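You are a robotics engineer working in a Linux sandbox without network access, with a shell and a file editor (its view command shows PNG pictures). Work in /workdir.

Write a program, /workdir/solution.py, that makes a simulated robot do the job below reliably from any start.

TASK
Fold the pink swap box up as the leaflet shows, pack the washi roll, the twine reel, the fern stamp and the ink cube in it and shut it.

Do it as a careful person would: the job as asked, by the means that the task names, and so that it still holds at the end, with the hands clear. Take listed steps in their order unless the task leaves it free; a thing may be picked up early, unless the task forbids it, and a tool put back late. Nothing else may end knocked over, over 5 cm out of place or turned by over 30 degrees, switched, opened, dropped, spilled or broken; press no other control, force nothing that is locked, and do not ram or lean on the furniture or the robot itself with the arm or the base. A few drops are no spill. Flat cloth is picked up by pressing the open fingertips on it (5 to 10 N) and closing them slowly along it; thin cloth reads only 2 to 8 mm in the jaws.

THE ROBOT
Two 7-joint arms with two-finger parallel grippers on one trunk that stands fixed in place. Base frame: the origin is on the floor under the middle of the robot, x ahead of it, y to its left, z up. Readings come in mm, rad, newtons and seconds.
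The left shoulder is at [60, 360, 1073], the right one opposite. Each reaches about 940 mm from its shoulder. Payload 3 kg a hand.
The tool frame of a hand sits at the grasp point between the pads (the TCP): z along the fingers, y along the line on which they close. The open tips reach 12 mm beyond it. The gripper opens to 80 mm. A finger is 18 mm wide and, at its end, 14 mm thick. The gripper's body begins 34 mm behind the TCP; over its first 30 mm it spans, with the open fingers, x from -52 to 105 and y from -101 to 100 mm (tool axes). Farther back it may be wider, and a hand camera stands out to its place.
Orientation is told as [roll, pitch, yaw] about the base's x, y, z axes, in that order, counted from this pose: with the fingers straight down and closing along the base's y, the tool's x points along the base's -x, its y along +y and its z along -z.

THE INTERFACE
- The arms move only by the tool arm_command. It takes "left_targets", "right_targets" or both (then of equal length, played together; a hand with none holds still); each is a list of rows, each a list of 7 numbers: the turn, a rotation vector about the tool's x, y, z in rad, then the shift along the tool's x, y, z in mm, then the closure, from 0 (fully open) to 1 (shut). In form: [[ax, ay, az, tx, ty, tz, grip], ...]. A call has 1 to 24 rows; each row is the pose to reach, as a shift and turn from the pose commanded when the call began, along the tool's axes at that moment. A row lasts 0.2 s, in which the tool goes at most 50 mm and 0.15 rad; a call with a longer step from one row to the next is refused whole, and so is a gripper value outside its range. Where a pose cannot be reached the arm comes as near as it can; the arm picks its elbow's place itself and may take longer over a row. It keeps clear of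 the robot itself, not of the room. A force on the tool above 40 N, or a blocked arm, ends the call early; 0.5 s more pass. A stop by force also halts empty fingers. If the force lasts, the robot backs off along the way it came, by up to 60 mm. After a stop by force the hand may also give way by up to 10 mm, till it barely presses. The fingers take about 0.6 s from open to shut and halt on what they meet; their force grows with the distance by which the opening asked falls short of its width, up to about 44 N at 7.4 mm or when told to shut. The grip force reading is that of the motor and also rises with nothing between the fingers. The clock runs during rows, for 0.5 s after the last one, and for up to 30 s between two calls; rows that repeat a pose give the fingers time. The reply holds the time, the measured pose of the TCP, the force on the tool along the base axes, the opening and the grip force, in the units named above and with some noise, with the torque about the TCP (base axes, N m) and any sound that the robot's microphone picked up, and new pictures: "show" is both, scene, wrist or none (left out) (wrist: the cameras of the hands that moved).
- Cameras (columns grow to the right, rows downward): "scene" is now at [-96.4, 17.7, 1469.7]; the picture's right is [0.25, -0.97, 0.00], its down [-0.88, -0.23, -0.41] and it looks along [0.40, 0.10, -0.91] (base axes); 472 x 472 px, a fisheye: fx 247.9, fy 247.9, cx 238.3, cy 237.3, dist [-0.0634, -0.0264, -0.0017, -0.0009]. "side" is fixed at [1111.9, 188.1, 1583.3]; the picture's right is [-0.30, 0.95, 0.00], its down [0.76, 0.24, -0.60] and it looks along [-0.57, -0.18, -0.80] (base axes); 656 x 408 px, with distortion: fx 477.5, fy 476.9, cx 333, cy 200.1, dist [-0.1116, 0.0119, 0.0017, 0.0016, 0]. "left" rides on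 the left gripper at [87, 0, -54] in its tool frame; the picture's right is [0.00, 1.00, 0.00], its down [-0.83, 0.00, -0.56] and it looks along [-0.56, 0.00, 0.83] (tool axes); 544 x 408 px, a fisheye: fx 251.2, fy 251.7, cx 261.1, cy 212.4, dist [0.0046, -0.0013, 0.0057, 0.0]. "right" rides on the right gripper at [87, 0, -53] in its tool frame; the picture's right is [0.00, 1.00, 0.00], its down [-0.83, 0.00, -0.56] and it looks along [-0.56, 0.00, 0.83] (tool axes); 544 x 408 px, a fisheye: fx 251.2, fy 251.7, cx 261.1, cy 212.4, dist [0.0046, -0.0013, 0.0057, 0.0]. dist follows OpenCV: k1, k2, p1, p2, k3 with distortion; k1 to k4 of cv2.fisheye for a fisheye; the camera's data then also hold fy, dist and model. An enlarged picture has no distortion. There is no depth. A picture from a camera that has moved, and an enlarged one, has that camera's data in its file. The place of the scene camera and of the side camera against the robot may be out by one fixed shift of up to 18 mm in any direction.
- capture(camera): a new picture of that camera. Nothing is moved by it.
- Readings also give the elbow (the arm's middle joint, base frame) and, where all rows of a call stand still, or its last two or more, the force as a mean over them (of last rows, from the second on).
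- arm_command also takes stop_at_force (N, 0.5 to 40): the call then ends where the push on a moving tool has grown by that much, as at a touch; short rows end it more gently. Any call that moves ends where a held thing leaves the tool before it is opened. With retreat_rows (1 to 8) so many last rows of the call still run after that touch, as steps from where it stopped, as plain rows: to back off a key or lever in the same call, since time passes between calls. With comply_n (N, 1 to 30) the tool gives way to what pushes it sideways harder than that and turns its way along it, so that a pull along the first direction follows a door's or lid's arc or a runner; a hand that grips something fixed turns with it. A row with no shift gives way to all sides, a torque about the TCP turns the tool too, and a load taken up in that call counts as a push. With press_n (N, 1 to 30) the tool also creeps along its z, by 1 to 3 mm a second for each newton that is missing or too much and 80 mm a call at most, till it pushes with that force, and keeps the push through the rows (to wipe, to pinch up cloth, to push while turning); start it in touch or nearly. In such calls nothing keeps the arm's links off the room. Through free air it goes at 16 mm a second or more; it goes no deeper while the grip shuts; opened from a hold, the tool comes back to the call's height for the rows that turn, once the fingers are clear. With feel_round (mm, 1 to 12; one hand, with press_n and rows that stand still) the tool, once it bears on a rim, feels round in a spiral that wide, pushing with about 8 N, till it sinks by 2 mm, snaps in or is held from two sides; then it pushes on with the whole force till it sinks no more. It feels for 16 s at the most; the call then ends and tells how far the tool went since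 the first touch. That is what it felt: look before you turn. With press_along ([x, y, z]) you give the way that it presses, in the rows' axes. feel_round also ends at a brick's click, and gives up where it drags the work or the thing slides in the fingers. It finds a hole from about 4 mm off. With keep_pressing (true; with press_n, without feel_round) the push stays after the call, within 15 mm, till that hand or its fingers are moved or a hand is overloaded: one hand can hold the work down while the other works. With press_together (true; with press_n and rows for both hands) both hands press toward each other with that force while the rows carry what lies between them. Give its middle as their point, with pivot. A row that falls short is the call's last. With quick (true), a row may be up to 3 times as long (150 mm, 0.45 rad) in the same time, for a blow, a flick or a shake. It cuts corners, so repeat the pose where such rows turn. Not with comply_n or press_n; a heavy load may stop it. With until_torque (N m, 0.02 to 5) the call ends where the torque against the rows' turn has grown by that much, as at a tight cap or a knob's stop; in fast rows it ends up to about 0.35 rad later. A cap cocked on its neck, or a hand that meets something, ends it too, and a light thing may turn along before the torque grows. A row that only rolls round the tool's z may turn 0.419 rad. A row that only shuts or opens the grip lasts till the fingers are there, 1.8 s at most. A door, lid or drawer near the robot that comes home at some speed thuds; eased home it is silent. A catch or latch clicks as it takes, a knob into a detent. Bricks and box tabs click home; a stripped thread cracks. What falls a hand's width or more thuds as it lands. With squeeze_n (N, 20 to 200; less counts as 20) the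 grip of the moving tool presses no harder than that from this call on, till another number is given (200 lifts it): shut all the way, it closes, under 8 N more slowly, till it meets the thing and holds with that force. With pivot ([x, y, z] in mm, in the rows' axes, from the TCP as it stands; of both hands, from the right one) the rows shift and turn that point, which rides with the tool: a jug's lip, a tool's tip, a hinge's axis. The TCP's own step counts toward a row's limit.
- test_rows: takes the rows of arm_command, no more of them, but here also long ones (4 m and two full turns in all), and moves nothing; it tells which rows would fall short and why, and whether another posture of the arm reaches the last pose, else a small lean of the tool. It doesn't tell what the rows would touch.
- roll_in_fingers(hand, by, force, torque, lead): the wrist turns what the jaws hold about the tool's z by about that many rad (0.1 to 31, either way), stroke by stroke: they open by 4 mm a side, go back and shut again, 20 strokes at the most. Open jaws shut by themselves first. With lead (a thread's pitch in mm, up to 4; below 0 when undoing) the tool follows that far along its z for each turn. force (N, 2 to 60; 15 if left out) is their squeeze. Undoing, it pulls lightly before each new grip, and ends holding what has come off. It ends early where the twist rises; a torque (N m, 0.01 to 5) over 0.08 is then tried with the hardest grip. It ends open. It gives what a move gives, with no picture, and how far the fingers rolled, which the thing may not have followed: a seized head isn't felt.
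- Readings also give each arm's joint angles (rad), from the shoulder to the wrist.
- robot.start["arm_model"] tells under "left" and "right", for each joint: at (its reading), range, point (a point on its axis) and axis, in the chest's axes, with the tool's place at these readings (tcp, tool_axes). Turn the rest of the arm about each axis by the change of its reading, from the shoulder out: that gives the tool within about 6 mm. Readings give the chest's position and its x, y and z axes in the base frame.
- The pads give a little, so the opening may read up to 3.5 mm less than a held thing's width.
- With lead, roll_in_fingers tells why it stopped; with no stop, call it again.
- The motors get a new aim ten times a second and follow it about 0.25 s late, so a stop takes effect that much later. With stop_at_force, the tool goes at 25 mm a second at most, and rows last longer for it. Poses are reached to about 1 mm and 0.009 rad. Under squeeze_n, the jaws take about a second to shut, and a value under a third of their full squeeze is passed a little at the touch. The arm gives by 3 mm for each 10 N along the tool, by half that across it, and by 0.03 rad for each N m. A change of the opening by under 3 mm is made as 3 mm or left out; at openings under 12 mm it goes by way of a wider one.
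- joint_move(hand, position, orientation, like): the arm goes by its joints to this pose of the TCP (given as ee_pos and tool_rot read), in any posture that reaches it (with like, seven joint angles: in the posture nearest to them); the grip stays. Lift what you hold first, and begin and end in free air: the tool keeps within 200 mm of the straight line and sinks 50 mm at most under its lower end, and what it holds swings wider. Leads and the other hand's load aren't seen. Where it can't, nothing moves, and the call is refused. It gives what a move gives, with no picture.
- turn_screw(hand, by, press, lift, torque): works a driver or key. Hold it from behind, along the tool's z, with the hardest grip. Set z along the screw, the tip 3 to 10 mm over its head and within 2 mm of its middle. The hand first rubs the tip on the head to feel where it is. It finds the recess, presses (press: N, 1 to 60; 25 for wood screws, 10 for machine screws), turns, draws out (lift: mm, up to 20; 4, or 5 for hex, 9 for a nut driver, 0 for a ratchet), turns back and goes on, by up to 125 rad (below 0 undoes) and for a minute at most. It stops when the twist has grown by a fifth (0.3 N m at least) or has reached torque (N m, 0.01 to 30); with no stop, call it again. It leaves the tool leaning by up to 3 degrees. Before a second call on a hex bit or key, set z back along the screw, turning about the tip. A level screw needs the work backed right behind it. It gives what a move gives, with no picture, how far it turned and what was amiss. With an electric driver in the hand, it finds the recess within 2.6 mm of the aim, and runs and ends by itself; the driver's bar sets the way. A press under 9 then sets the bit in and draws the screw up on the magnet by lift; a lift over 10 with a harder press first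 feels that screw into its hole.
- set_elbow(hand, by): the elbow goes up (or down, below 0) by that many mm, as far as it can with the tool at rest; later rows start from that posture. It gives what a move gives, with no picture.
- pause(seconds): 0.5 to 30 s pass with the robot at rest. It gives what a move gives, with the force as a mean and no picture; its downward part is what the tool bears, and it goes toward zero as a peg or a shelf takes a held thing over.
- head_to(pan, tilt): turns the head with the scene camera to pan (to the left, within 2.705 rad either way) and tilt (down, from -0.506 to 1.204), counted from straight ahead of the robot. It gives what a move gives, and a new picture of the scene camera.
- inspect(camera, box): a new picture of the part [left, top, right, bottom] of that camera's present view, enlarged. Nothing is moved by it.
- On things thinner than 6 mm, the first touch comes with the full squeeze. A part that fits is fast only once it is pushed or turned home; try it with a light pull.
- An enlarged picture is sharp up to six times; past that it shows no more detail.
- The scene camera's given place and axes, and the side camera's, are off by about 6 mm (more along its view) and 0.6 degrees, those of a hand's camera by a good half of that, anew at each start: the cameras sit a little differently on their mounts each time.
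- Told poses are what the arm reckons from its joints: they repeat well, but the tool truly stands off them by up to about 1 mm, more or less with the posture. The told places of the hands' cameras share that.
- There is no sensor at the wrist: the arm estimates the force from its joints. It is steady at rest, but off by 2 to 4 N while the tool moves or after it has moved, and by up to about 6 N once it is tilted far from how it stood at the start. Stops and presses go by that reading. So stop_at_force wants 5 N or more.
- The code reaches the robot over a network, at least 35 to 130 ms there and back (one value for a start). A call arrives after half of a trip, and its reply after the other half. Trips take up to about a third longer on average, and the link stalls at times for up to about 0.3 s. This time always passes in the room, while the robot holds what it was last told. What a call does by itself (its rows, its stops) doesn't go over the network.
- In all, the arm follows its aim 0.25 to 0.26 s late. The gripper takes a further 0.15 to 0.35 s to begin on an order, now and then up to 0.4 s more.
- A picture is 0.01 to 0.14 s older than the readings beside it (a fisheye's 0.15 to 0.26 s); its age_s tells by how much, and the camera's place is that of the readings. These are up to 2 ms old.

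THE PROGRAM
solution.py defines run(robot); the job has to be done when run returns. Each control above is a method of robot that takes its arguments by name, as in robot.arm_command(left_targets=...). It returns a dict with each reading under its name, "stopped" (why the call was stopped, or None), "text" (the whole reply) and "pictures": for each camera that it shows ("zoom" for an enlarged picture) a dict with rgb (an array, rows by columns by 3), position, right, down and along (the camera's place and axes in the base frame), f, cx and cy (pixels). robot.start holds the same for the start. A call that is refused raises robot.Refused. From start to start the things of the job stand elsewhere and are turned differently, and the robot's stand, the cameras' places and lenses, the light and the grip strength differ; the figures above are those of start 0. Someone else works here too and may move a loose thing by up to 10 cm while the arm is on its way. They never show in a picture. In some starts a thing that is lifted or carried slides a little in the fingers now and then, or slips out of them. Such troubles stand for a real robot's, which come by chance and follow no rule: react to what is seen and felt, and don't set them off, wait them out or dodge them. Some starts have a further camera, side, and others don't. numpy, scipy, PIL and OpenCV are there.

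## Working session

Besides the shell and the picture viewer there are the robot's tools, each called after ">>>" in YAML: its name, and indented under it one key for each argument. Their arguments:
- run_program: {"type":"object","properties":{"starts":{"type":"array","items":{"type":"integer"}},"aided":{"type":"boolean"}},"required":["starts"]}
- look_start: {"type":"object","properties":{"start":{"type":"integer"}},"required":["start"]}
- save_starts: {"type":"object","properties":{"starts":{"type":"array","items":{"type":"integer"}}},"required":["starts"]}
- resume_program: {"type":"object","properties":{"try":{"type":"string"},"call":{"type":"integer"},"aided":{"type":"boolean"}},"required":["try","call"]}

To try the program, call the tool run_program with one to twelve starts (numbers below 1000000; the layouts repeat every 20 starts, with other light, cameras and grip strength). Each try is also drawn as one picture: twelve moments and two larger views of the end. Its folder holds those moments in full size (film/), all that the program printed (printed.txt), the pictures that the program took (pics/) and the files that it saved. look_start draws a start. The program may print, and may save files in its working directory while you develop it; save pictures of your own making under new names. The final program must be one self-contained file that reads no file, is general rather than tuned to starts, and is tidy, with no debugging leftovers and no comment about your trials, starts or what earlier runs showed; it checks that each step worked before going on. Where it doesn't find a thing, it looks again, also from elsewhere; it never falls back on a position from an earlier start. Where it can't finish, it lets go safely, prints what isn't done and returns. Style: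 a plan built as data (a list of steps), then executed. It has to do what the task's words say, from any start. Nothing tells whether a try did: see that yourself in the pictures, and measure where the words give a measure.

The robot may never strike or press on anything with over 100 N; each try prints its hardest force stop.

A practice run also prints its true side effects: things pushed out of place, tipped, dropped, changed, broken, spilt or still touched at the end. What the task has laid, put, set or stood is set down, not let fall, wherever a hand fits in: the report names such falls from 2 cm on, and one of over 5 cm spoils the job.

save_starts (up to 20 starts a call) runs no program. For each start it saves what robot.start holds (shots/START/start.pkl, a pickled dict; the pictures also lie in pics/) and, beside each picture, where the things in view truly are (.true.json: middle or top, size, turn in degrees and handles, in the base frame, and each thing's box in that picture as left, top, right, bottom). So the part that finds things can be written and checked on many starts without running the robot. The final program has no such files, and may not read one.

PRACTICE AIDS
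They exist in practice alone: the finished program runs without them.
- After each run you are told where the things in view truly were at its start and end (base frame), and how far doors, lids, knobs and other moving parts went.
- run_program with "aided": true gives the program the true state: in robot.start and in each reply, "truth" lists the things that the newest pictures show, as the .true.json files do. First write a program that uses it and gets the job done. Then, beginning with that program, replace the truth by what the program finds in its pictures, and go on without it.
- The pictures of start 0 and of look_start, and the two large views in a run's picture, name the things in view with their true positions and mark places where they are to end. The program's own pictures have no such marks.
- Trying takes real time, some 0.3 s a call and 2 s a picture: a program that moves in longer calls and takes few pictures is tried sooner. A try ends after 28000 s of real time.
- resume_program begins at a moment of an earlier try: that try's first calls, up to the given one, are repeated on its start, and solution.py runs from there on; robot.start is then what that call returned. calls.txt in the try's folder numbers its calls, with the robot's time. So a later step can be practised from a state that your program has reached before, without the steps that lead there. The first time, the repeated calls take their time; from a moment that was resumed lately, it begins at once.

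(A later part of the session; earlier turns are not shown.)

```bash
cd /workdir; grep -A6 "bring the back ears" runs/060_start166/log.txt | cut -c1-140 | head -12; tail -12 runs/060_start166/log.txt | cut -c1-220; echo; grep -B14 -A3 -m1 "passed its" runs/060_start166/trace.txt | cut -c1-140; echo;  grep -A22 "== bring the lid over" runs/060_start166/trace.txt | cut -c1-110
```

```text
311 bring the back ears within reach
   v10 [451.  183.3   3. ] [ 0.9  0.4 -0.5] fit 0.69 1s 
Trouble in "bring the back ears within reach": stopped in row 4 (left hand): the force on the tool passed its limit at 40 N (the readings ar
   v11 [457.3 185.3   2.6] [ 1.3  0.3 -0.3] fit 0.68 1s 
   v12 [470.8 183.8   0.5] [ 0.8 -0.2 -0.2] fit 0.71 1s 
   v13 [470.9 184.1   0.6] [ 0.9  0.1 -0.1] fit 0.77 3s far_side=72 near_side=73 far_back_ear=86 near_back_ear=91
455 square the sides
   v14 [471.1 183.8   0.5] [ 1.1  0.8 -0.2] fit 0.76 2s far_side=85 near_side=84
488 raise the front wall
   v37 goods 0 i 0.69 [0.6 1.9] 0
   v38 [481.7  77.7  -0.3] [ 0.7  0.7 -0.3] fit 0.73 1s 
1046 slide the box into place
   v39 [482.2 149.7  -0.3] [0.4 0.7 0.2] fit 0.71 2s back_wall=10 lid=5(7)
1067 press the front wall level again
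   v40 [482.4 149.5  -0.2] [0.6 0.5 0.3] fit 0.68 1s 
1092 bring the lid over, wings inside
   v41 [519.6  91.5 -20. ] [0.2 2.2 0.2] fit 0.42 8s inner_wall=91(103) back_wall=52 lid=34 tuck=87(96) far_wing=44 near_wing=36(33)
Trouble in "bring the lid over, wings inside": stopped in row 3 (left hand): the force on the tool passed its limit at 40 N (the readings are from after the stop); the commanded pose is now the measured one
   v42 [520.3  90.6 -20.4] [0.5 1.1 0.1] fit 0.17 4s inner_wall=91(103) back_wall=48 lid=39(36) tuck=87(96) far_wing=40(32) near_wing=35(33)
   v43 [527.2 125.2 -19.3] [ 1.2  1.2 -0.1] fit 0.67 5s back_wall=36(37) lid=28(27) tuck=87(79) far_wing=44(44) near_wing=38(36)
Not done: bring the lid over, wings inside; shut the lid, tuck inside

340.5 stand_back:917 r [  20.5 -102.5  146.1] F[-0.3  0.3 -0.6] w59.6 
344.1 stand_back:919 l [  6.1 239.3 159.6] F[ 0.4 -1.9 -0.2] w79.6 
345.1 stand_back:919 r [  20.5 -102.4  150.1] F[ 1.  -0.1 -0.9] w59.6 
346.3 stand_back:919 r [   0.2 -179.8  159.7] F[-0.1  3.  -0.7] w79.6 
350.9 drag_blank:1040 l [ 10.1 150.2 149.9] F[ 0.2  0.4 -1.4] w79.6 
352.3 drag_blank:1040 l [  9.8 150.7  57.3] F[ 0.1 -1.8  1. ] w79.6 
353.8 drag_blank:1040 l [  9.6 149.5   9.3] F[0.  0.1 1.1] w79.6 
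355.4 drag_blank:1040 l [  9.8 149.2   3.4] F[-1.6  0.7  1. ] w79.6 stopped in row 5 (left hand): the force on the tool changed by as much
357.4 drag_blank:1040 l [  9.9 149.3   3.2] F[-3.5  0.9  9. ] w79.6 
358.5 drag_blank:1040 r [  11.9 -102.   150.6] F[-0.  -2.3 -0.3] w59.6 
359.9 drag_blank:1040 r [  11.8 -102.    57.6] F[ 0.2  0.8 -2.2] w59.6 
361.3 drag_blank:1040 r [  11.6 -102.9    9.7] F[-0.5 -0.1  1.1] w59.6 
363.1 drag_blank:1040 r [  11.8 -102.9    3.1] F[ 0.1 -0.6  2.6] w59.6 stopped in row 6 (right hand): the force on the tool changed by as mu
365.1 drag_blank:1040 r [  11.8 -102.9    2.9] F[-2.7 -3.4 11.4] w59.6 
366.5 drag_blank:1042 l [ 21.6 148.8   3.2] F[ 0.6 -0.3  0.4] w79.6 r [  18.  -102.3    3. ] F[ 0.1 -1.2 -0.9] w59.6 stopped in row 4 (left 
368.3 let_go:935 l [ 21.4 149.6 150.5] F[ 0.2 -0.3 -1.2] w79.6 
370.1 let_go:935 r [  18.4 -102.2  150.5] F[-0.2  0.5 -2.9] w59.6 
373.6 stand_back:919 l [ 29.3 239.5 159.5] F[ 0.6 -0.7 -0.1] w79.6 

== bring the lid over, wings inside
1094.0 guide_wings_in:1445 l [ 59.5 302.7 149.7] F[-1.7 -0.   1.5] w80.0 
1095.2 guide_wings_in:1445 l [ 59.  301.8  59.5] F[-1.7  0.8  0.7] w80.0 
1097.0 guide_wings_in:1446 r [  0.4 -69.5 149.9] F[ 0.2 -2.4 -2.8] w56.4 
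1098.0 guide_wings_in:1446 r [  0.2 -69.5 104.7] F[ 0.8 -1.9 -1.9] w56.4 
1099.4 guide_wings_in:1446 r [  0.3 -70.4  56.9] F[ 1.3 -0.2 -0.8] w56.4 
1101.2 guide_wings_in:1446 r [  0.8 -70.7  50.6] F[ 1.5 -1.2 -0.6] w56.4 stopped in row 6 (right hand): the fo
1103.2 guide_wings_in:1446 r [  1.  -69.8  50.2] F[-0.8 -2.1 14.9] w56.4 
1104.2 guide_wings_in:1447 l [ 58.9 302.    7.2] F[-2.8 -0.1  2.2] w80.0 
1105.5 guide_wings_in:1448 l [ 58.7 268.8   6.6] F[-1.5  1.5  1.3] w80.0 
1114.2 guide_wings_in:1451 l [ 59.    3.  147.8] F[-1.5  1.9  1.8] w80.0 
1117.4 guide_wings_in:1452 l [ 55.5 -14.7 140.3] F[ 0.4 -0.7  3.1] w80.0 
1118.4 guide_wings_in:1453 r [  0.5 -70.6  53.6] F[ 1.1 -1.3 -3.6] w56.4 
1119.3 guide_wings_in:1454 r [  -0.2 -119.1   70.3] F[ 2.1  0.3 -3.2] w56.4 
1121.5 guide_wings_in:1455 r [-110.  -110.5  109.7] F[ 0.6 -1.6 -2. ] w0.0 
1123.8 guide_wings_in:1456 r [-127.8   -5.5  114. ] F[-1.8 -0.  -2.4] w0.0 
1124.6 guide_wings_in:1458 r [-106.4   -4.4  113.1] F[-1.5  0.3 -2. ] w0.0 
1126.6 guide_wings_in:1460 l [ 50.5 -14.2 142.4] F[ 0.6 -0.3 -0.6] w68.0 r [-93.5  -4.5 113.5] F[-1.5  0.5 -1.
1128.9 guide_wings_in:1460 l [ 42.7 -14.7 145.8] F[-0.8  0.2 -0.6] w52.2 r [-77.9  -4.5 113.6] F[-0.6 -0.5 -2.
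1130.7 guide_wings_in:1462 l [ 43.4 -25.4 136.4] F[-0.1  0.9  4.4] w52.0 r [-77.7 -11.8 104.1] F[-1.3  1.3  0.
1132.5 guide_wings_in:1462 l [ 44.7 -36.2 128. ] F[-0.2  0.1 11.7] w51.8 r [-80.1 -17.4  95.1] F[-6.5  1.4  2.
1134.7 guide_wings_in:1462 l [ 43.  -48.2 105.1] F[ 2.3 -2.6  3.4] w52.2 r [-79.  -25.2  77.6] F[-4.9  0.2  6.
1137.6 guide_wings_in:1466 l [ 52.5 -48.  101.1] F[-1.3 -1.1  3.1] w71.2 r [-106.2  -24.4   75.9] F[ 0.2 -1.9 
```

```bash
cd /workdir; grep -B12 -A4 -m1 "passed its" runs/060_start127/trace.txt | cut -c1-110; grep -A3 "roll the front" runs/060_start127/log.txt | cut -c1-130; for r in 134 125; do grep -B3 -A7 "^Trouble" runs/060_start$r/log.txt | cut -c1-100; done
```

```text
508.2 pin_end:909 l [ 11.8 102.5   7. ] F[-0.1 -0.3  0.4] w60.5 stopped in row 5 (left hand): the force on the
510.1 pin_end:909 l [ 11.8 102.5   6.6] F[-4.  -1.2 14.7] w60.2 
511.7 lock_front_wall:1248 r [  -0.2 -151.3   51.8] F[-0.3 -1.7  1. ] w50.0 
514.4 lock_front_wall:1250 r [  -0.3 -123.4   60.6] F[ 0.9 -3.  -2.3] w47.0 
518.5 lock_front_wall:1250 r [  0.2 -76.5  49.8] F[-0.9 -2.1  0.2] w59.5 
520.3 lock_front_wall:1250 r [ -0.2 -63.7  45.7] F[-0.8 -2.8  4. ] w35.8 
522.0 lock_front_wall:1250 r [  0.2 -64.3  32.5] F[-1.4 -1.5  4.6] w33.0 
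523.9 lock_front_wall:1250 r [  0.5 -67.5  19. ] F[-2.  -1.2  7.9] w25.2 
526.0 lock_front_wall:1253 r [  0.  -69.9  20.3] F[-2.2 -0.2  0.8] w20.2 
527.3 lock_front_wall:1253 r [  0.1 -70.2  20.7] F[-3.2  1.9  0.9] w19.5 
528.7 lock_front_wall:1253 r [  0.2 -70.9  21.6] F[-3.7  3.5  1.9] w17.8 
530.6 lock_front_wall:1253 r [ -0.  -72.2  22.9] F[-3.5  4.   1. ] w15.5 
531.8 lock_front_wall:1253 r [ -0.2 -76.3  20.8] F[-3.3 -0.6 -0.7] w9.5 stopped in row 4 (left hand): the forc
533.4 let_go:934 r [ -0.4 -75.3  21.3] F[-3.  -0.1 -0.8] w19.5 
535.1 let_go:935 r [ -0.4 -76.1 150.4] F[ 0.2 -2.2 -0.3] w19.5 
536.9 let_go:935 l [ 12.2 102.2 149.8] F[ 0.3 -0.4 -1. ] w60.5 
538.5 stand_back:919 l [ 32.6 240.  160.4] F[-0.9 -2.8 -0.9] w80.0 
494 roll the front wall over
Trouble in "roll the front wall over": stopped in row 4 (left hand): the force on the tool passed its limit at 40 N (the readings 
   v15 [448.  169.7  -2. ] [-0.  -1.3 -0.5] fit 0.81 4s front_wall=91(89) wall_top=54(78) inner_wall=60(101) far_side=90 near_side
542 press its tabs home
   v16 [448.3 168.8  -2. ] [ 0.3 -1.2 -0.5] fit 0.82 1s wall_top=54(91) inner_wall=60(88)
829 pack the fern stamp
   v28 goods 0 f 0.81 [-0.2 -0.5] -2
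   v29 goods 128 f 0.86 [0.7 0.7] -1
Trouble in "pack the fern stamp": stopped in row 1 (right hand): the held thing left the tool; the c
   v30 [533.8 136.9  -0. ] [ 0.8 -0.1 -0. ] fit 0.74 1s 
   v31 goods 0 f 0.81 [-0.3 -0.3] -1
   v32 goods 0 f 0.69 [-1.2  0.9] -0
   v33 [534.  137.1  -0. ] [ 0.9 -0.4 -0.5] fit 0.76 1s 
877 pack the ink cube
   v34 goods 0 i 0.83 [-1.7 -1. ] -0
   v35 goods 0 i 0.70 [-2.   0.6] 0
974 pack the twine reel
   v32 goods 0 t 0.85 [-2.1 -1. ]
   v33 goods 128 t 0.88 [-0.9  0.5]
Trouble in "pack the twine reel": stopped in row 3 (right hand): the held thing left the tool; the c
   v34 [480.6  60.3   0.1] [-0.6  0.3 -0.4] fit 0.88 1s 
   v35 goods 0 t 0.84 [-1.9  0. ]
   v36 goods 0 t 0.70 [-3.5 -0.1]
   v37 [480.6  60.3   0.2] [-0.5  0.3 -0.3] fit 0.88 1s 
1016 pack the fern stamp
   v38 goods 0 f 0.77 [-2.1  1.5] -1
   v39 goods 0 f 0.75 [-2.8  1.8] 0
```

```bash
cd /workdir; ls; wc -l src/*; cat mkd.sh
```

```text
__pycache__
arm.py
fake.py
lay.py
lib0.py
lib1.py
mk.sh
mkd.sh
my
pics
pp.sh
pr.sh
runs
sheet.py
shots
solution.py
src
srch.py
srch2.py
srch3.py
start0
steps1.py
steps2.py
steps3.py
steps4.py
steps5.py
steps6.py
t1.py
t2.py
viz.py
vl.py
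vs.py
   51 src/1_head.py
  178 src/2_arms.py
   95 src/3_model.py
  262 src/4a_view.py
  186 src/4b_sight.py
   62 src/4c_goods.py
  677 src/5_job.py
  100 src/6_plan.py
   74 src/dev_log.py
    6 src/dev_pack.py
    4 src/dev_quiet.py
   61 src/dev_sight.py
   24 src/dev_tail.py
 1780 total
#!/bin/bash
# development build
cat src/1_head.py src/2_arms.py src/3_model.py src/4a_view.py src/4c_goods.py src/4b_sight.py src/5_job.py src/6_plan.py src/dev_tail.py src/dev_log.py src/dev_quiet.py "$@" > solution.py && python3 -m py_compile solution.py
```

```bash
cd /workdir/src; cat 1_head.py 2_arms.py 3_model.py
```

```text
"""Folds the pink swap box as its leaflet shows, packs the four goods in it and shuts it.

Lengths are in mm and angles in degrees. Most places are given in the box frame: its origin lies on
the table under the middle of the box's floor, x points to the far side, y to the lid and z up.
"""
import re
from dataclasses import dataclass, field
from functools import partial
from typing import Callable, NamedTuple, Optional

import cv2
import numpy as np
from scipy.optimize import least_squares
from scipy.spatial.transform import Rotation

HANDS = ('left', 'right')
OTHER = {'left': 'right', 'right': 'left'}
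UP = np.array([0.0, 0.0, 1.0])


class Trouble(Exception):
    """Something did not go as planned; the step may be tried again."""


def vec(*values):
    return np.array(values, float)


def sin(degrees):
    return np.sin(np.radians(degrees))


def cos(degrees):
    return np.cos(np.radians(degrees))


def turn(x=0.0, y=0.0, z=0.0):
    """The matrix of a rotation vector in degrees."""
    return cv2.Rodrigues(np.radians(vec(x, y, z)))[0]


def wrap(angle, middle=0.0, period=360.0):
    """The like of the angle that lies nearest to the middle."""
    return (angle - middle + period / 2) % period + middle - period / 2


def span(first, last, step):
    """Evenly spaced values from first to last, no further apart than step."""
    return np.linspace(first, last, int(np.ceil(abs(last - first) / step - 1e-9)) + 1)


# ---------------------------------------------------------------------------------------------- arms

FINGERS_DOWN = np.diag([-1.0, 1.0, -1.0])
TIP = (0, 0, 12)                            # the end of the fingers, in tool axes
WRIST = 207.0                               # from the grasp point back to the wrist's joint
FINGER_WIDTH, FINGER_THICKNESS, FULL_OPENING = 18.0, 13.3, 80.0
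SHOULDER = {'left': vec(60, 360), 'right': vec(60, -360)}
SHOULDER_HEIGHT, ARM_LENGTH, WRIST_OFFSET = 1073.0, 695.0, 88.0
MIDDLE_YAW = {'left': -45.0, 'right': 45.0}     # of the wrist's range, seen from the shoulder


def attitude(yaw, to_x=0.0, to_y=0.0):
    """Fingers down and turned by yaw, with the wrist leaning toward x and y by so many degrees."""
    return turn(-to_y, to_x, 0) @ turn(z=yaw) @ FINGERS_DOWN


class Pose(NamedTuple):
    """A place of the tool in the base frame, and the jaws' opening (None keeps it)."""
    position: np.ndarray
    axes: np.ndarray
    width: Optional[float] = None

    def raised(self, by):
        return self._replace(position=self.position + by * UP)

    def shifted(self, x, y):
        return self._replace(position=self.position + (x, y, 0))

    def turned(self, rotation, about):
        return Pose(about + rotation @ (self.position - about), rotation @ self.axes, self.width)

    @property
    def tip(self):
        return self.position + self.axes @ TIP


def reaches(hand, pose):
    """Whether the wrist of a hand that points down stays well within the arm's length."""
    wrist = pose.position - WRIST * pose.axes[:, 2]
    return np.hypot(np.linalg.norm(wrist[:2] - SHOULDER[hand]) - WRIST_OFFSET, wrist[2] - SHOULDER_HEIGHT) < ARM_LENGTH


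class Arms:
    """Plays paths of base-frame poses on the robot and keeps its latest readings."""

    def __init__(self, robot):
        self.robot = robot
        self.reply = robot.start
        self.aim = {hand: self.measured(hand)._replace(width=self.opening(hand)) for hand in HANDS}
        self.carrying = False
        self.clicks = 0

    def measured(self, hand):
        axes = Rotation.from_euler('xyz', self.reply[f'{hand}_tool_rot']).as_matrix() @ FINGERS_DOWN
        return Pose(vec(*self.reply[f'{hand}_ee_pos']), axes)

    def opening(self, hand):
        return min(max(self.reply[f'{hand}_width'], 0.0), FULL_OPENING)

    def force(self, hand):
        return vec(*self.reply[f'{hand}_contact_force'])

    def settle(self, hand):
        """Counts the next rows from where the hand really is."""
        self.aim[hand] = self.measured(hand)._replace(width=self.aim[hand].width)

    def elbow(self, hand):
        return vec(*self.reply[f'{hand}_elbow'])

    def pause(self, seconds):
        self.reply = self.robot.pause(seconds=seconds)

    @staticmethod
    def _numbers(hand, pose):
        """A pose as position, yaw, leans and opening, with the yaw inside the wrist's range."""
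        back = -pose.axes[:, 2]
        lean = back[:2] * np.degrees(np.arccos(min(back[2], 1.0))) / max(np.hypot(*back[:2]), 1e-9)
        level = turn(lean[1], -lean[0], 0) @ pose.axes @ FINGERS_DOWN
        reach = pose.position[:2] - SHOULDER[hand]
        middle = MIDDLE_YAW[hand] + np.degrees(np.arctan2(reach[1], reach[0]))
        yaw = wrap(np.degrees(np.arctan2(level[1, 0], level[0, 0])), middle)
        return vec(*pose.position, yaw, *lean, pose.width)

    def _rows(self, paths, step, swing):
        """Cuts the paths into rows of equal count, none longer than step and swing."""
        rows = {hand: [] for hand in paths}
        start = dict(self.aim)
        for poses in zip(*paths.values()):
            legs = {}
            for hand, pose in zip(paths, poses):
                pose = pose if pose.width is not None else pose._replace(width=start[hand].width)
                legs[hand] = self._numbers(hand, start[hand]), self._numbers(hand, pose)
                start[hand] = pose
            count = max(max(np.linalg.norm((b - a)[:3]) / step, np.linalg.norm((b - a)[3:6]) / swing)
                        for a, b in legs.values())
            for hand, (a, b) in legs.items():
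                for n in np.linspace(a, b, max(1, int(np.ceil(count - 1e-6))) + 1)[1:]:
                    rows[hand].append(Pose(n[:3], attitude(*n[3:6]), n[6]))
        return rows

    def _target(self, hand, pose):
        now = self.aim[hand]
        rotation = Rotation.from_matrix(now.axes.T @ pose.axes).as_rotvec()
        closure = np.clip(1 - pose.width / FULL_OPENING, 0, 1)
        return [float(v) for v in (*rotation, *now.axes.T @ (pose.position - now.position), closure)]

    def move(self, paths, step=45.0, swing=6.8, dwell=0, **options):
        """Plays a list of poses for each hand. Returns False where the touch asked for ended it."""
        rows = self._rows(paths, step, swing)
        rows = {hand: poses + poses[-1:] * dwell for hand, poses in rows.items()}
        while any(rows.values()):
            batch = {hand: poses[:24] for hand, poses in rows.items()}
            targets = {f'{hand}_targets': [self._target(hand, p) for p in batch[hand]] for hand in batch}
            self.reply = self.robot.arm_command(**targets, **options)
            text, stopped = self.reply['text'], self.reply['stopped'] or ''
            self.clicks += sum(sounds.count('click') for sounds in re.findall(r'heard:.*', text))
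            row = re.search(r'row (\d+)', stopped)
            played = int(row.group(1)) if row else 24
            short = 'out of reach' in text
            for hand, poses in batch.items():
                self.aim[hand] = goal = poses[:played][-1]
                if stopped or short or 'press_n' in options:
                    self.settle(hand)
                if short and np.linalg.norm(self.aim[hand].position - goal.position) > 6:
                    raise Trouble('a pose is out of reach')
            if 'as much as' in stopped:
                return False
            if stopped and (self.carrying or 'left the tool' not in stopped):
                raise Trouble(stopped)
            rows = {hand: poses[played:] for hand, poses in rows.items()}
            if stopped:
                rows = self._rows(rows, step, swing)
        return True

    def go(self, hand, *poses, **options):
        return self.move({hand: poses}, **options)

    def jaws(self, hand, width, **options):
        self.go(hand, self.aim[hand]._replace(width=width), dwell=3, **options)

    def bear(self, hand, newtons, keep=True):
        """Pushes straight down with a force; with keep the push stays while the other hand works."""
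        way = [float(v) for v in -UP @ self.aim[hand].axes]
        self.go(hand, self.aim[hand], dwell=6, press_n=newtons, press_along=way, keep_pressing=keep)

    def rise(self, hand, height):
        """Goes straight up until the fingertips are at that height, if they are lower."""
        if height > self.aim[hand].tip[2] + 1:
            self.go(hand, self.aim[hand].raised(height - self.aim[hand].tip[2]), step=30, dwell=1)
            self.settle(hand)

    def untwist(self, hand):
        """Brings the elbow back over the arm where the shoulder has wound itself up."""
        joints = self.reply[f'{hand}_joint angles']
        if abs(joints[2]) < 1.0:
            return
        reach = self.aim[hand].position[:2] - SHOULDER[hand]
        heading = np.arctan2(reach[1], reach[0]) * np.sign(MIDDLE_YAW[hand])
        like = [float(v) for v in (heading, 0, 0, joints[3], 0, joints[5], joints[6])]
        try:
            self.reply = self.robot.joint_move(hand=hand, like=like,
                                               position=list(self.reply[f'{hand}_ee_pos']),
                                               orientation=list(self.reply[f'{hand}_tool_rot']))
        except self.robot.Refused:
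            return
        self.settle(hand)

    def fly(self, hand, pose, height, **options):
        """Goes to a pose by way of free air: up to the height, across, and straight down."""
        self.rise(hand, height)
        above = pose.raised(max(0.0, height - pose.tip[2]))
        self.go(hand, above, dwell=1)
        self.untwist(hand)
        if above.position[2] > pose.position[2] + 1:
            self.go(hand, pose, dwell=1, **options)
        self.settle(hand)


# ---------------------------------------------------------------------------------------------- the box

CARD = 2.8
FLOOR_X, FLOOR_Y = 74.0, 79.0               # from the middle to the creases round the floor
WALL, WALL_TOP = 43.5, 6.0
LID_X, LID_LENGTH = 70.0, 145.5
SIDE_WIDTH, WING_WIDTH, TUCK_WIDTH = 42.0, 33.5, 35.0
EAR_Y = 75.5
RIM = WALL + CARD                           # height of the standing walls
FRONT_MIDDLE = -FLOOR_Y + WALL_TOP / 2      # y of the middle of the double front wall


class Panel(NamedTuple):
    """A part of the flat blank; it folds up about the line from hinge along axis."""
    parent: Optional[str]
    hinge: tuple
    axis: tuple
    outline: tuple


def both_halves(*points):
    return points + tuple((-x, y) for x, y in reversed(points))


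def build_panels():
    panels = {
        'floor': Panel(None, (0, 0), (1, 0), both_halves((74, -79), (74, 79))),
        'front wall': Panel('floor', (0, -79), (-1, 0), both_halves((75, -122), (75, -79))),
        'wall top': Panel('front wall', (0, -122), (-1, 0), both_halves((71, -128), (71, -122))),
        'inner wall': Panel('wall top', (0, -128), (-1, 0), both_halves(
            (22, -167.7), (24, -170.5), (57, -170.5), (59, -167.7), (68, -167.7), (70.7, -128))),
        'back wall': Panel('floor', (0, 79), (1, 0), both_halves((73, 79), (73, 122.5))),
        'lid': Panel('back wall', (0, 122.5), (1, 0), both_halves((70, 122.5), (70, 269.5))),
        'tuck': Panel('lid', (0, 269.5), (1, 0), both_halves((65, 269.5), (52.5, 304))),
    }
    far = {
        'side': Panel('floor', (74, 0), (0, -1), ((74, -75), (116, -75), (116, 76), (74, 76))),
        'front ear': Panel('{} side', (0, -75), (-1, 0),
                           ((77, -75), (77, -129.3), (104.3, -129.3), (114, -110.5), (114, -75))),
        'back ear': Panel('{} side', (0, 76), (1, 0),
                          ((77, 76), (114, 76), (114, 107), (104, 126.3), (77, 126.3))),
        'wing': Panel('lid', (70, 0), (0, -1), ((70, 130), (76, 131.5), (82, 135.5), (89, 143), (96, 153.5),
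                                                (103.5, 167), (103.5, 249.5), (70, 262.5))),
    }
    for name, p in far.items():
        for side, s in (('far', 1), ('near', -1)):
            panels[f'{side} {name}'] = Panel(p.parent.format(side), (s * p.hinge[0], p.hinge[1]),
                                             (p.axis[0], s * p.axis[1]),
                                             tuple((s * x, y) for x, y in p.outline[::s]))
    return panels


PANELS = build_panels()


class Looks(NamedTuple):
    """Colours as the logarithms of red, green and blue, counted from those of the tray."""
    side: tuple
    top: tuple
    marks: tuple = ()                       # ellipses on the top: half axes, turn and colour


class Item(NamedTuple):
    """One of the goods: its size and looks, and where and with which yaw of the hand it is set in the box."""
    name: str
    length: float
    width: float                            # the size that the jaws close on
    height: float
    period: float                           # the least turn that leaves it as it was; 0 for a round thing
    looks: Looks
    slot: tuple
    slot_yaw: float


WHITE, GREY, BOX_PINK = (0.05, 0.08, 0.05), (-0.8, -0.8, -0.8), (-0.15, -0.6, -0.45)
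ITEMS = (
    Item('washi roll', 45, 45, 20, 0,
         Looks((-1.4, -0.8, -0.8), (-0.7, -0.2, -0.15), ((16, 16, 0, WHITE), (14, 14, 0, GREY))), (-28, 37), 155),
    Item('twine reel', 36, 36, 30, 0,
         Looks((-0.7, -1.4, -1.35), (0.0, -0.2, -0.48)), (29, 38), 25),
    Item('fern stamp', 47.5, 33.5, 22, 180,
         Looks((-0.55, -0.8, -1.1), (0.16, 0.05, -0.18), ((22, 6.5, 31, (-0.4, -0.5, -0.7)),)), (29, -23), 180),
    Item('ink cube', 33, 33, 21, 90,
         Looks((-0.9, -1.2, -1.4), (-0.58, -0.9, -1.15), ((13.5, 13.5, 0, WHITE),)), (-30, -23), 180),
)
FOOT = 3.5                                  # the goods stand about this high: on the tray or on the card
TRAY_HALF, GOODS_HALF = 85.0, 40.0          # from the tray's middle to its rim and to the rows of goods


class Spot(NamedTuple):
    """Where an item stands: the middle of its foot in the base frame, and its turn."""
    foot: np.ndarray
    yaw: float
```

```bash
cd /workdir/src; sed -n 1,360p 5_job.py
```

```text
# ---------------------------------------------------------------------------------------------- the job

CRUISE = 150                                # fingertips this high over the table clear the open box
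SHORTEST_REACH = 480                        # nearer than this the left wrist cannot turn to the box


class Station(NamedTuple):
    """Where the box's middle should stand for a part of the work."""
    x: float                                # what suits the arms best
    y: float
    depth: tuple                            # least and greatest distance from the table's edge
    room: float                             # least distance from the tray


STATIONS = {
    'blank': Station(0, 170, (40, 40), 205),
    'ears': Station(SHORTEST_REACH, 170, (40, 122), 205),
    'lid': Station(0, 60, (42, 42), 105),
    'wing': Station(520, 60, (42, 82), 98),
    'goods': Station(520, 60, (82, 130), 98),
    'shutting': Station(520, 130, (82, 130), 170),
}


class Job:
    """What is known of the scene, and moves that are given in the box frame."""

    def __init__(self, robot):
        self.arms = Arms(robot)
        self.sight = Sight(robot, self.arms)
        self.attempt = 0
        self.untouched = False              # whether the hands have left the box alone since the last look
        self.holder = 'left'                # the hand that last pinned the card
        self.seated = False                 # whether the rolled wall has been pressed down firmly

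    @property
    def angle(self):
        return self.sight.angles

    def pose(self, point, axes, by=TIP, width=None, place=None):
        """The pose that puts the tool's point `by` at a point of the box frame."""
        x, y, yaw = self.sight.place if place is None else place
        frame = turn(z=yaw)
        return Pose(vec(x, y, self.sight.table) + frame @ (vec(*point) - axes @ by), frame @ axes, width)

    def go(self, hand, point, axes, by=TIP, width=None, **options):
        return self.arms.go(hand, self.pose(point, axes, by, width), **options)

    def fly(self, hand, point, axes, by=TIP, width=None, height=CRUISE):
        self.arms.fly(hand, self.pose(point, axes, by, width), self.sight.table + height)

    def rise(self, hand, height=CRUISE):
        self.arms.rise(hand, self.sight.table + height)

    def before_touching(self):
        if self.untouched:
            self.sight.check_box_stayed()
        self.untouched = False

    def press(self, hand, point, axes, newtons, width, by=TIP, keep=True):
        """Comes down on the card at a point and pins it there."""
        point = vec(*point)
        self.fly(hand, point + 55 * UP, axes, by, width)
        self.before_touching()
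        self.go(hand, point + 6 * UP, axes, by, step=15)
        self.go(hand, point - 5 * UP, axes, by, step=2, stop_at_force=6)
        self.arms.bear(hand, newtons, keep)
        self.holder = hand
        if abs(self.arms.measured(hand).position[2] - self.pose(point, axes, by).position[2]) > 6:
            raise Trouble('the card is not where the hand was to hold it')

    def pin_end(self, hand, newtons):
        """Pins the wall that still lies flat at this hand's end of the floor, leaning away from the other hand."""
        sy = 1 if hand == 'left' else -1
        self.press(hand, (12, 103 * sy, 6), attitude(-90 * sy, 0, 25 * sy), newtons, 60)

    def stand_back(self):
        """Takes the hands to where their cameras see the whole box, one from each end."""
        inward = max(0.0, SHORTEST_REACH - self.sight.place[0])
        posts = {'left': self.pose((inward, 240, CRUISE + 10), attitude(-90), width=FULL_OPENING),
                 'right': self.pose((0, -180, CRUISE + 10), attitude(90), width=FULL_OPENING)}
        for hand in HANDS:
            self.rise(hand)
        for hand in sorted(HANDS, key=lambda h: np.linalg.norm(self.arms.aim[h].position - posts[OTHER[h]].position)):
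            self.arms.fly(hand, posts[hand], self.sight.table + CRUISE)

    def look(self, loose, expected):
        """Finds the box anew, and the angles of the creases that may have moved."""
        self.stand_back()
        self.sight.find_box(loose, expected)
        self.untouched = True

    def let_go(self):
        """Frees both hands from whatever they were at, the one that pins the card last."""
        self.arms.carrying = False
        for hand in (OTHER[self.holder], self.holder):
            try:
                self.arms.settle(hand)
                if 4 < self.arms.opening(hand) < 50:
                    self.arms.jaws(hand, self.arms.opening(hand) + 10, squeeze_n=200)
                self.rise(hand)
            except Trouble as trouble:
                print(f'The {hand} hand could not rise: {trouble}')

    def station(self, name):
        """Where on the table the box has to stand for a part of the work, as x, y and yaw."""
        station = STATIONS[name]
        y = max(station.y, self.sight.tray_end + station.room)
        edge = self.sight.edge_at(y)
        return vec(np.clip(station.x, edge + station.depth[0], edge + station.depth[1]), y, self.sight.edge_yaw)

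    def knows_table(self):
        return self.sight.edge_point is not None

    def knows_goods(self):
        return self.sight.tray_end is not None

    def stands_at(self, name, slack=1.0):
        """Whether the box is near enough to a station; slack widens what is allowed."""
        return bool(np.all(abs(self.sight.place - self.station(name)) < slack * vec(5, 14, 2.5)))

    def within_reach(self, name):
        return self.sight.place[0] > min(self.station(name)[0], SHORTEST_REACH) - 15 and self.stands_at(name, 4)

    def strip_depth(self):
        """How far from the table's edge the middle of the front strip's end lies."""
        x, y, _ = self.pose((0, -170, 0), FINGERS_DOWN).position
        return x - self.sight.edge_at(y)

    def overhangs(self, name):
        return self.angle['front wall'] > 20 or 28 < self.strip_depth() < 49 and self.stands_at(name, 2)

    def strip_is_creased(self):
        return self.angle['wall top'] + self.angle['inner wall'] > 28

    def tabs_are_home(self):
        return self.seated and self.arms.clicks > 0

    def back_is_creased(self):
        return self.angle['back wall'] + self.angle['lid'] > 6

    def holds(self, item):
        off = self.sight.in_box_frame(self.sight.spots[item.name].foot) - item.slot
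        return bool(np.linalg.norm(off) < 9)


def survey(job):
    """Finds the blank and the table, trues the cameras on the blank and feels the table's height."""
    sight, arms = job.sight, job.arms
    sight.spot_blank()
    middle = vec(np.clip(sight.place[0], 520, 590), np.clip(sight.place[1], 60, 170), 0)
    views = []
    for hand, point, axes in (('right', (-60, -300, 200), attitude(45)),
                              ('left', (0, 60, 200), attitude(0)),
                              ('left', (60, 80, 200), attitude(180)),
                              ('left', (30, 240, 180), attitude(-90)),
                              ('right', (0, -100, 200), attitude(0)),
                              ('right', (0, -60, 200), attitude(180, -15, 0)),
                              ('right', (30, -180, 180), attitude(90))):
        arms.fly(hand, job.pose(point, axes, width=FULL_OPENING, place=middle), sight.table + 180)
        views.append(sight.view(hand))
    views.append(sight.view('scene'))
    sight.calibrate(views)
    job.untouched = True
    job.fly('right', (0, -260, CRUISE), attitude(90))
    job.press('left', (10, 20, CARD), attitude(0), 10, FULL_OPENING, keep=False)
    sight.table = arms.measured('left').tip[2] - CARD - 0.3
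    sight.calibrate(views, table_is_felt=True)
    sight.edge_point, sight.edge_yaw = find_edge(views[:-1], sight.table, sight.place)
    job.stand_back()


def search_for(job, items):
    """Looks down on the table from one place after another until all these goods have been seen."""
    sight, missing = job.sight, {item.name for item in items}
    places = [sight.spots[name].foot[:2] for name in missing if name in sight.spots][:1]
    places += [(sight.edge_at(y) + depth, y) for y, depth in
               ((-170, 120), (-40, 120), (-300, 120), (80, 100), (-170, 190), (-420, 120))]
    for x, y in places:
        job.arms.fly('right', Pose(vec(x, y - 20, sight.table + 170), attitude(90), FULL_OPENING),
                     sight.table + CRUISE)
        missing -= sight.find_goods(sight.view('right'), [item for item in items if item.name in missing], (x, y), 128)
        if not missing:
            return
    raise Trouble('not to be seen: ' + ', '.join(sorted(missing)))


def find_tray(job):
    """Finds the goods; their square tells how far the tray reaches toward the box."""
    search_for(job, ITEMS)
    y = np.array([spot.foot[1] for spot in job.sight.spots.values()])
    job.sight.tray_end = y.mean() + np.clip((y.max() - y.mean()) / GOODS_HALF, 1, 1.42) * TRAY_HALF


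def drag_blank(job, station):
    """Slides the blank under the open fingertips of both hands, or of the left where the right is too far."""
    arms, before = job.arms, job.sight.place.copy()
    way = job.station(station) - before
    if way[0] < -60:
        way[0] += 15                        # a long way toward the table's edge ends short of it
    way *= 1.12                             # the card lags behind the fingers
    holds = {'left': ((10, 150, CARD), attitude(0), FULL_OPENING), 'right': ((12, -102, CARD), attitude(90), 60)}
    if not all(reaches('right', job.pose(*holds['right'][:2], place=place)) for place in (before, before + way)):
        holds, way[2] = {'left': ((10, 20, CARD), attitude(0), FULL_OPENING)}, 0
    for hand, (point, axes, width) in holds.items():
        job.press(hand, point, axes, 10, width, keep=False)
    shares = np.linspace(0, 1, 5)[1:]
    arms.move({hand: [arms.aim[hand].turned(turn(z=way[2] * share), vec(*before[:2], 0)).shifted(*way[:2] * share)
                      for share in shares] for hand in holds}, step=6, swing=1.7)
    job.sight.shift_box(before + way / 1.12)


def grip_front_wall(job):
    job.fly('right', (0, FRONT_MIDDLE, 70), attitude(180), width=30)
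    job.before_touching()
    if not job.go('right', (0, FRONT_MIDDLE, 24), attitude(180), stop_at_force=10):
        raise Trouble('the fingers did not pass the front wall')
    job.arms.jaws('right', 0, squeeze_n=30)
    if not 6 < job.arms.opening('right') < 14:
        raise Trouble('the front wall is not in the jaws')


def free_front_wall(job):
    job.seated = False                      # handling lifts the inner wall a little
    job.arms.jaws('right', 28, squeeze_n=200)
    job.rise('right')


def move_box(job, station):
    """Slides the box by its front wall."""
    goal = job.station(station)
    grip_front_wall(job)
    job.arms.go('right', job.pose((0, FRONT_MIDDLE, 24), attitude(180), place=goal), step=15, swing=3, dwell=1)
    job.sight.shift_box(goal)
    free_front_wall(job)


def against(hinge, outward, angle, reach, axes):
    """Where the shut fingers' tip stands while they bear on a flap's outside, reach from its crease."""
    outward = vec(*outward, 0)
    normal = outward * sin(angle) - UP * cos(angle)
    inward = -normal @ axes
    corner = np.tanh(inward / 0.1) * (FINGER_WIDTH / 2 - 1, FINGER_THICKNESS - 1, 0) - UP + inward
    along = np.cross(outward, UP)
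    offset = axes @ corner
    offset -= offset @ along * along
    return vec(*hinge) + reach * (outward * cos(angle) + UP * sin(angle)) + normal * CARD / 2 - offset


class Flap(NamedTuple):
    """A flat flap that one hand folds over with its shut fingers while the other pins the card."""
    hand: str
    hinge: tuple                            # the point of the crease where the fingers work
    outward: tuple
    width: float
    attitudes: tuple                        # of the hand, at the start and with the flap laid over
    fold_to: float                          # past its goal, since card springs back
    seconds: float
    holder: tuple                           # point, attitude and opening of the other hand
    rock: float = 0.0                       # tilt over the table's edge that lifts it; 0 where it overhangs


LID_HOLDER = ((-23, 193, 7), (42, -22.3, -20.1), 76)
FLAPS = {
    'far side': Flap('left', (FLOOR_X, 62), (1, 0), SIDE_WIDTH, ((0, 25, 0), (0, 25, 0)), 156, 12,
                     ((-25, -56, 6), (90, 0, -20), 76), rock=10),
    'near side': Flap('right', (-FLOOR_X, -56), (-1, 0), SIDE_WIDTH, ((180, -30, 0), (180, -30, 0)), 156, 12,
                      ((30, 37, 5), (-180, 18, 0), 68)),
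    'far wing': Flap('left', (LID_X, 235), (1, 0), WING_WIDTH, ((-14, 25, 10), (-14, 25, 10)), 112, 0.5,
                     LID_HOLDER, rock=10),
    'tuck': Flap('left', (43, 268), (0, 1), TUCK_WIDTH, ((-100, 0, 23), (-100, 0, 23)), 172, 12,
                 LID_HOLDER, rock=13),
    'near wing': Flap('right', (-LID_X, 184), (-1, 0), WING_WIDTH, ((153, -28, -8), (152, -44, -8)), 112, 0.5,
                      ((16, 195, 6), (-158, 22.3, 9), 76)),
}


def fold_flap(job, name):
    """Gets the fingers under a flap, folds it past its goal and holds it there for a while."""
    flap, arms = FLAPS[name], job.arms
    hand, holder = flap.hand, OTHER[flap.hand]
    hinge, outward, start = (*flap.hinge, CARD / 2), vec(*flap.outward, 0), attitude(*flap.attitudes[0])

    def on_flap(angle):
        first, last = np.array(flap.attitudes)
        axes = attitude(*first + (last - first) * np.interp(angle, (60, 150), (0, 1)))
        reach = flap.width * np.interp(angle, (0, 60, 130), (0.86, 0.79, 0.74))
        return job.pose(against(hinge, flap.outward, angle, reach, axes), axes)

    under = against(hinge, flap.outward, 0, flap.width - 5, start)
    lowest = abs(start[2, :2]) @ (FINGER_WIDTH / 2, FINGER_THICKNESS)
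    under[2] = lowest + 1.5 if flap.rock else under[2] - 16
    outside = under + 17 * outward
    point, lean, width = flap.holder
    aside = (*outside[:2], CRUISE) if hand == 'left' else (outside[0] - 10, -130, 90)   # clear of the other arm
    job.fly(hand, aside, start, width=0)
    job.press(holder, point, attitude(*lean), 10 if flap.rock else 22, width, keep=not flap.rock)
    job.go(hand, outside + 45 * UP, start)
    job.go(hand, outside, start, step=20)
    if flap.rock:
        level, y = arms.aim[holder], arms.aim[holder].position[1]
        tilt = turn(*turn(z=job.sight.edge_yaw) @ (0, -flap.rock, 0))
        arms.go(holder, level.turned(tilt, vec(job.sight.edge_at(y), y, job.sight.table)), swing=2.3, dwell=2)
    job.go(hand, under, start, step=10)
    if flap.rock:
        arms.go(holder, level, swing=1.7, dwell=2)
        arms.bear(holder, 22)
    top = flap.fold_to + 6 * job.attempt
    arms.go(hand, *map(on_flap, span(30 if flap.rock else 0, top, 10)), step=6, dwell=2)
    arms.pause(flap.seconds + 5 * job.attempt)
    arms.go(hand, *map(on_flap, span(top, 0.35 * top, 20)), step=15)
    job.go(hand, outside + 45 * UP, start, step=20)
    job.go(hand, aside, start)


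def fold_ears(job, end):
    """Swings the two ears of one end inward with the inside of an open finger."""
    sy, hand = (-1, 'right') if end == 'front' else (1, 'left')
    width, axes = 40, attitude(-90 * sy)

    def on_ear(sx, angle):
        reach = np.interp(angle, (0, 60, 90, 90.1, 150), (43, 39, 43, 30, 32))
        x, y = vec(80, EAR_Y) + reach * vec(-sin(angle), cos(angle)) + CARD / 2 * vec(cos(angle), sin(angle))
        pad = x - (FINGER_THICKNESS if angle > 90 else 0)
        return vec(sx * (pad - width / 2), sy * (y + FINGER_WIDTH / 2), 6)

    job.pin_end(OTHER[hand], 20)
    for side, sx in (('far', 1), ('near', -1)):
        if job.angle[f'{side} {end} ear'] > 76:
            continue
        start = on_ear(sx, min(job.angle[f'{side} {end} ear'], 0)) + (sx * 14, 0, 0)
        job.fly(hand, start + 60 * UP, axes, width=width, height=66)
        job.go(hand, start, axes, step=25)
        angles = (*span(0, 120, 15), 130, 140 + 4 * job.attempt)
        job.arms.go(hand, *(job.pose(on_ear(sx, a), axes) for a in angles), step=8, dwell=1)
        job.arms.pause(6 + 5 * job.attempt)
        job.arms.go(hand, *(job.pose(on_ear(sx, a), axes) for a in (130, 110, 95, 80)))
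        job.rise(hand, 66)


def square_sides(job):
    """Nudges the sides upright again after their ears have pulled them outward."""
    width, axes = 50, attitude(-90)
    job.pin_end('right', 15)
    for sx in (-1, 1):
        away, home = sx * (98 - width / 2), sx * (FLOOR_X + 0.4 - job.attempt * 2 - width / 2)
        job.fly('left', (away, 45, 22), axes, width=width, height=66)
        job.go('left', (home, 45, 22), axes, step=6, dwell=2)
        job.go('left', (away - sx * 8, 45, 22), axes, step=6)


def on_strip(roll, reach, wall=90.0):
    """The y and z of a point on the outside of the inner wall, and its normal, while it is rolled over."""
    lean = wall - 90
    top = vec(-FLOOR_Y - 43 * cos(wall), CARD / 2 + 43 * sin(wall))
    normal = vec(-cos(lean + roll), sin(lean + roll))
    point = (top + WALL_TOP * vec(sin(lean + roll / 2), cos(lean + roll / 2))
             + reach * vec(sin(lean + roll), cos(lean + roll)))
    return point + normal * CARD / 2, normal
```

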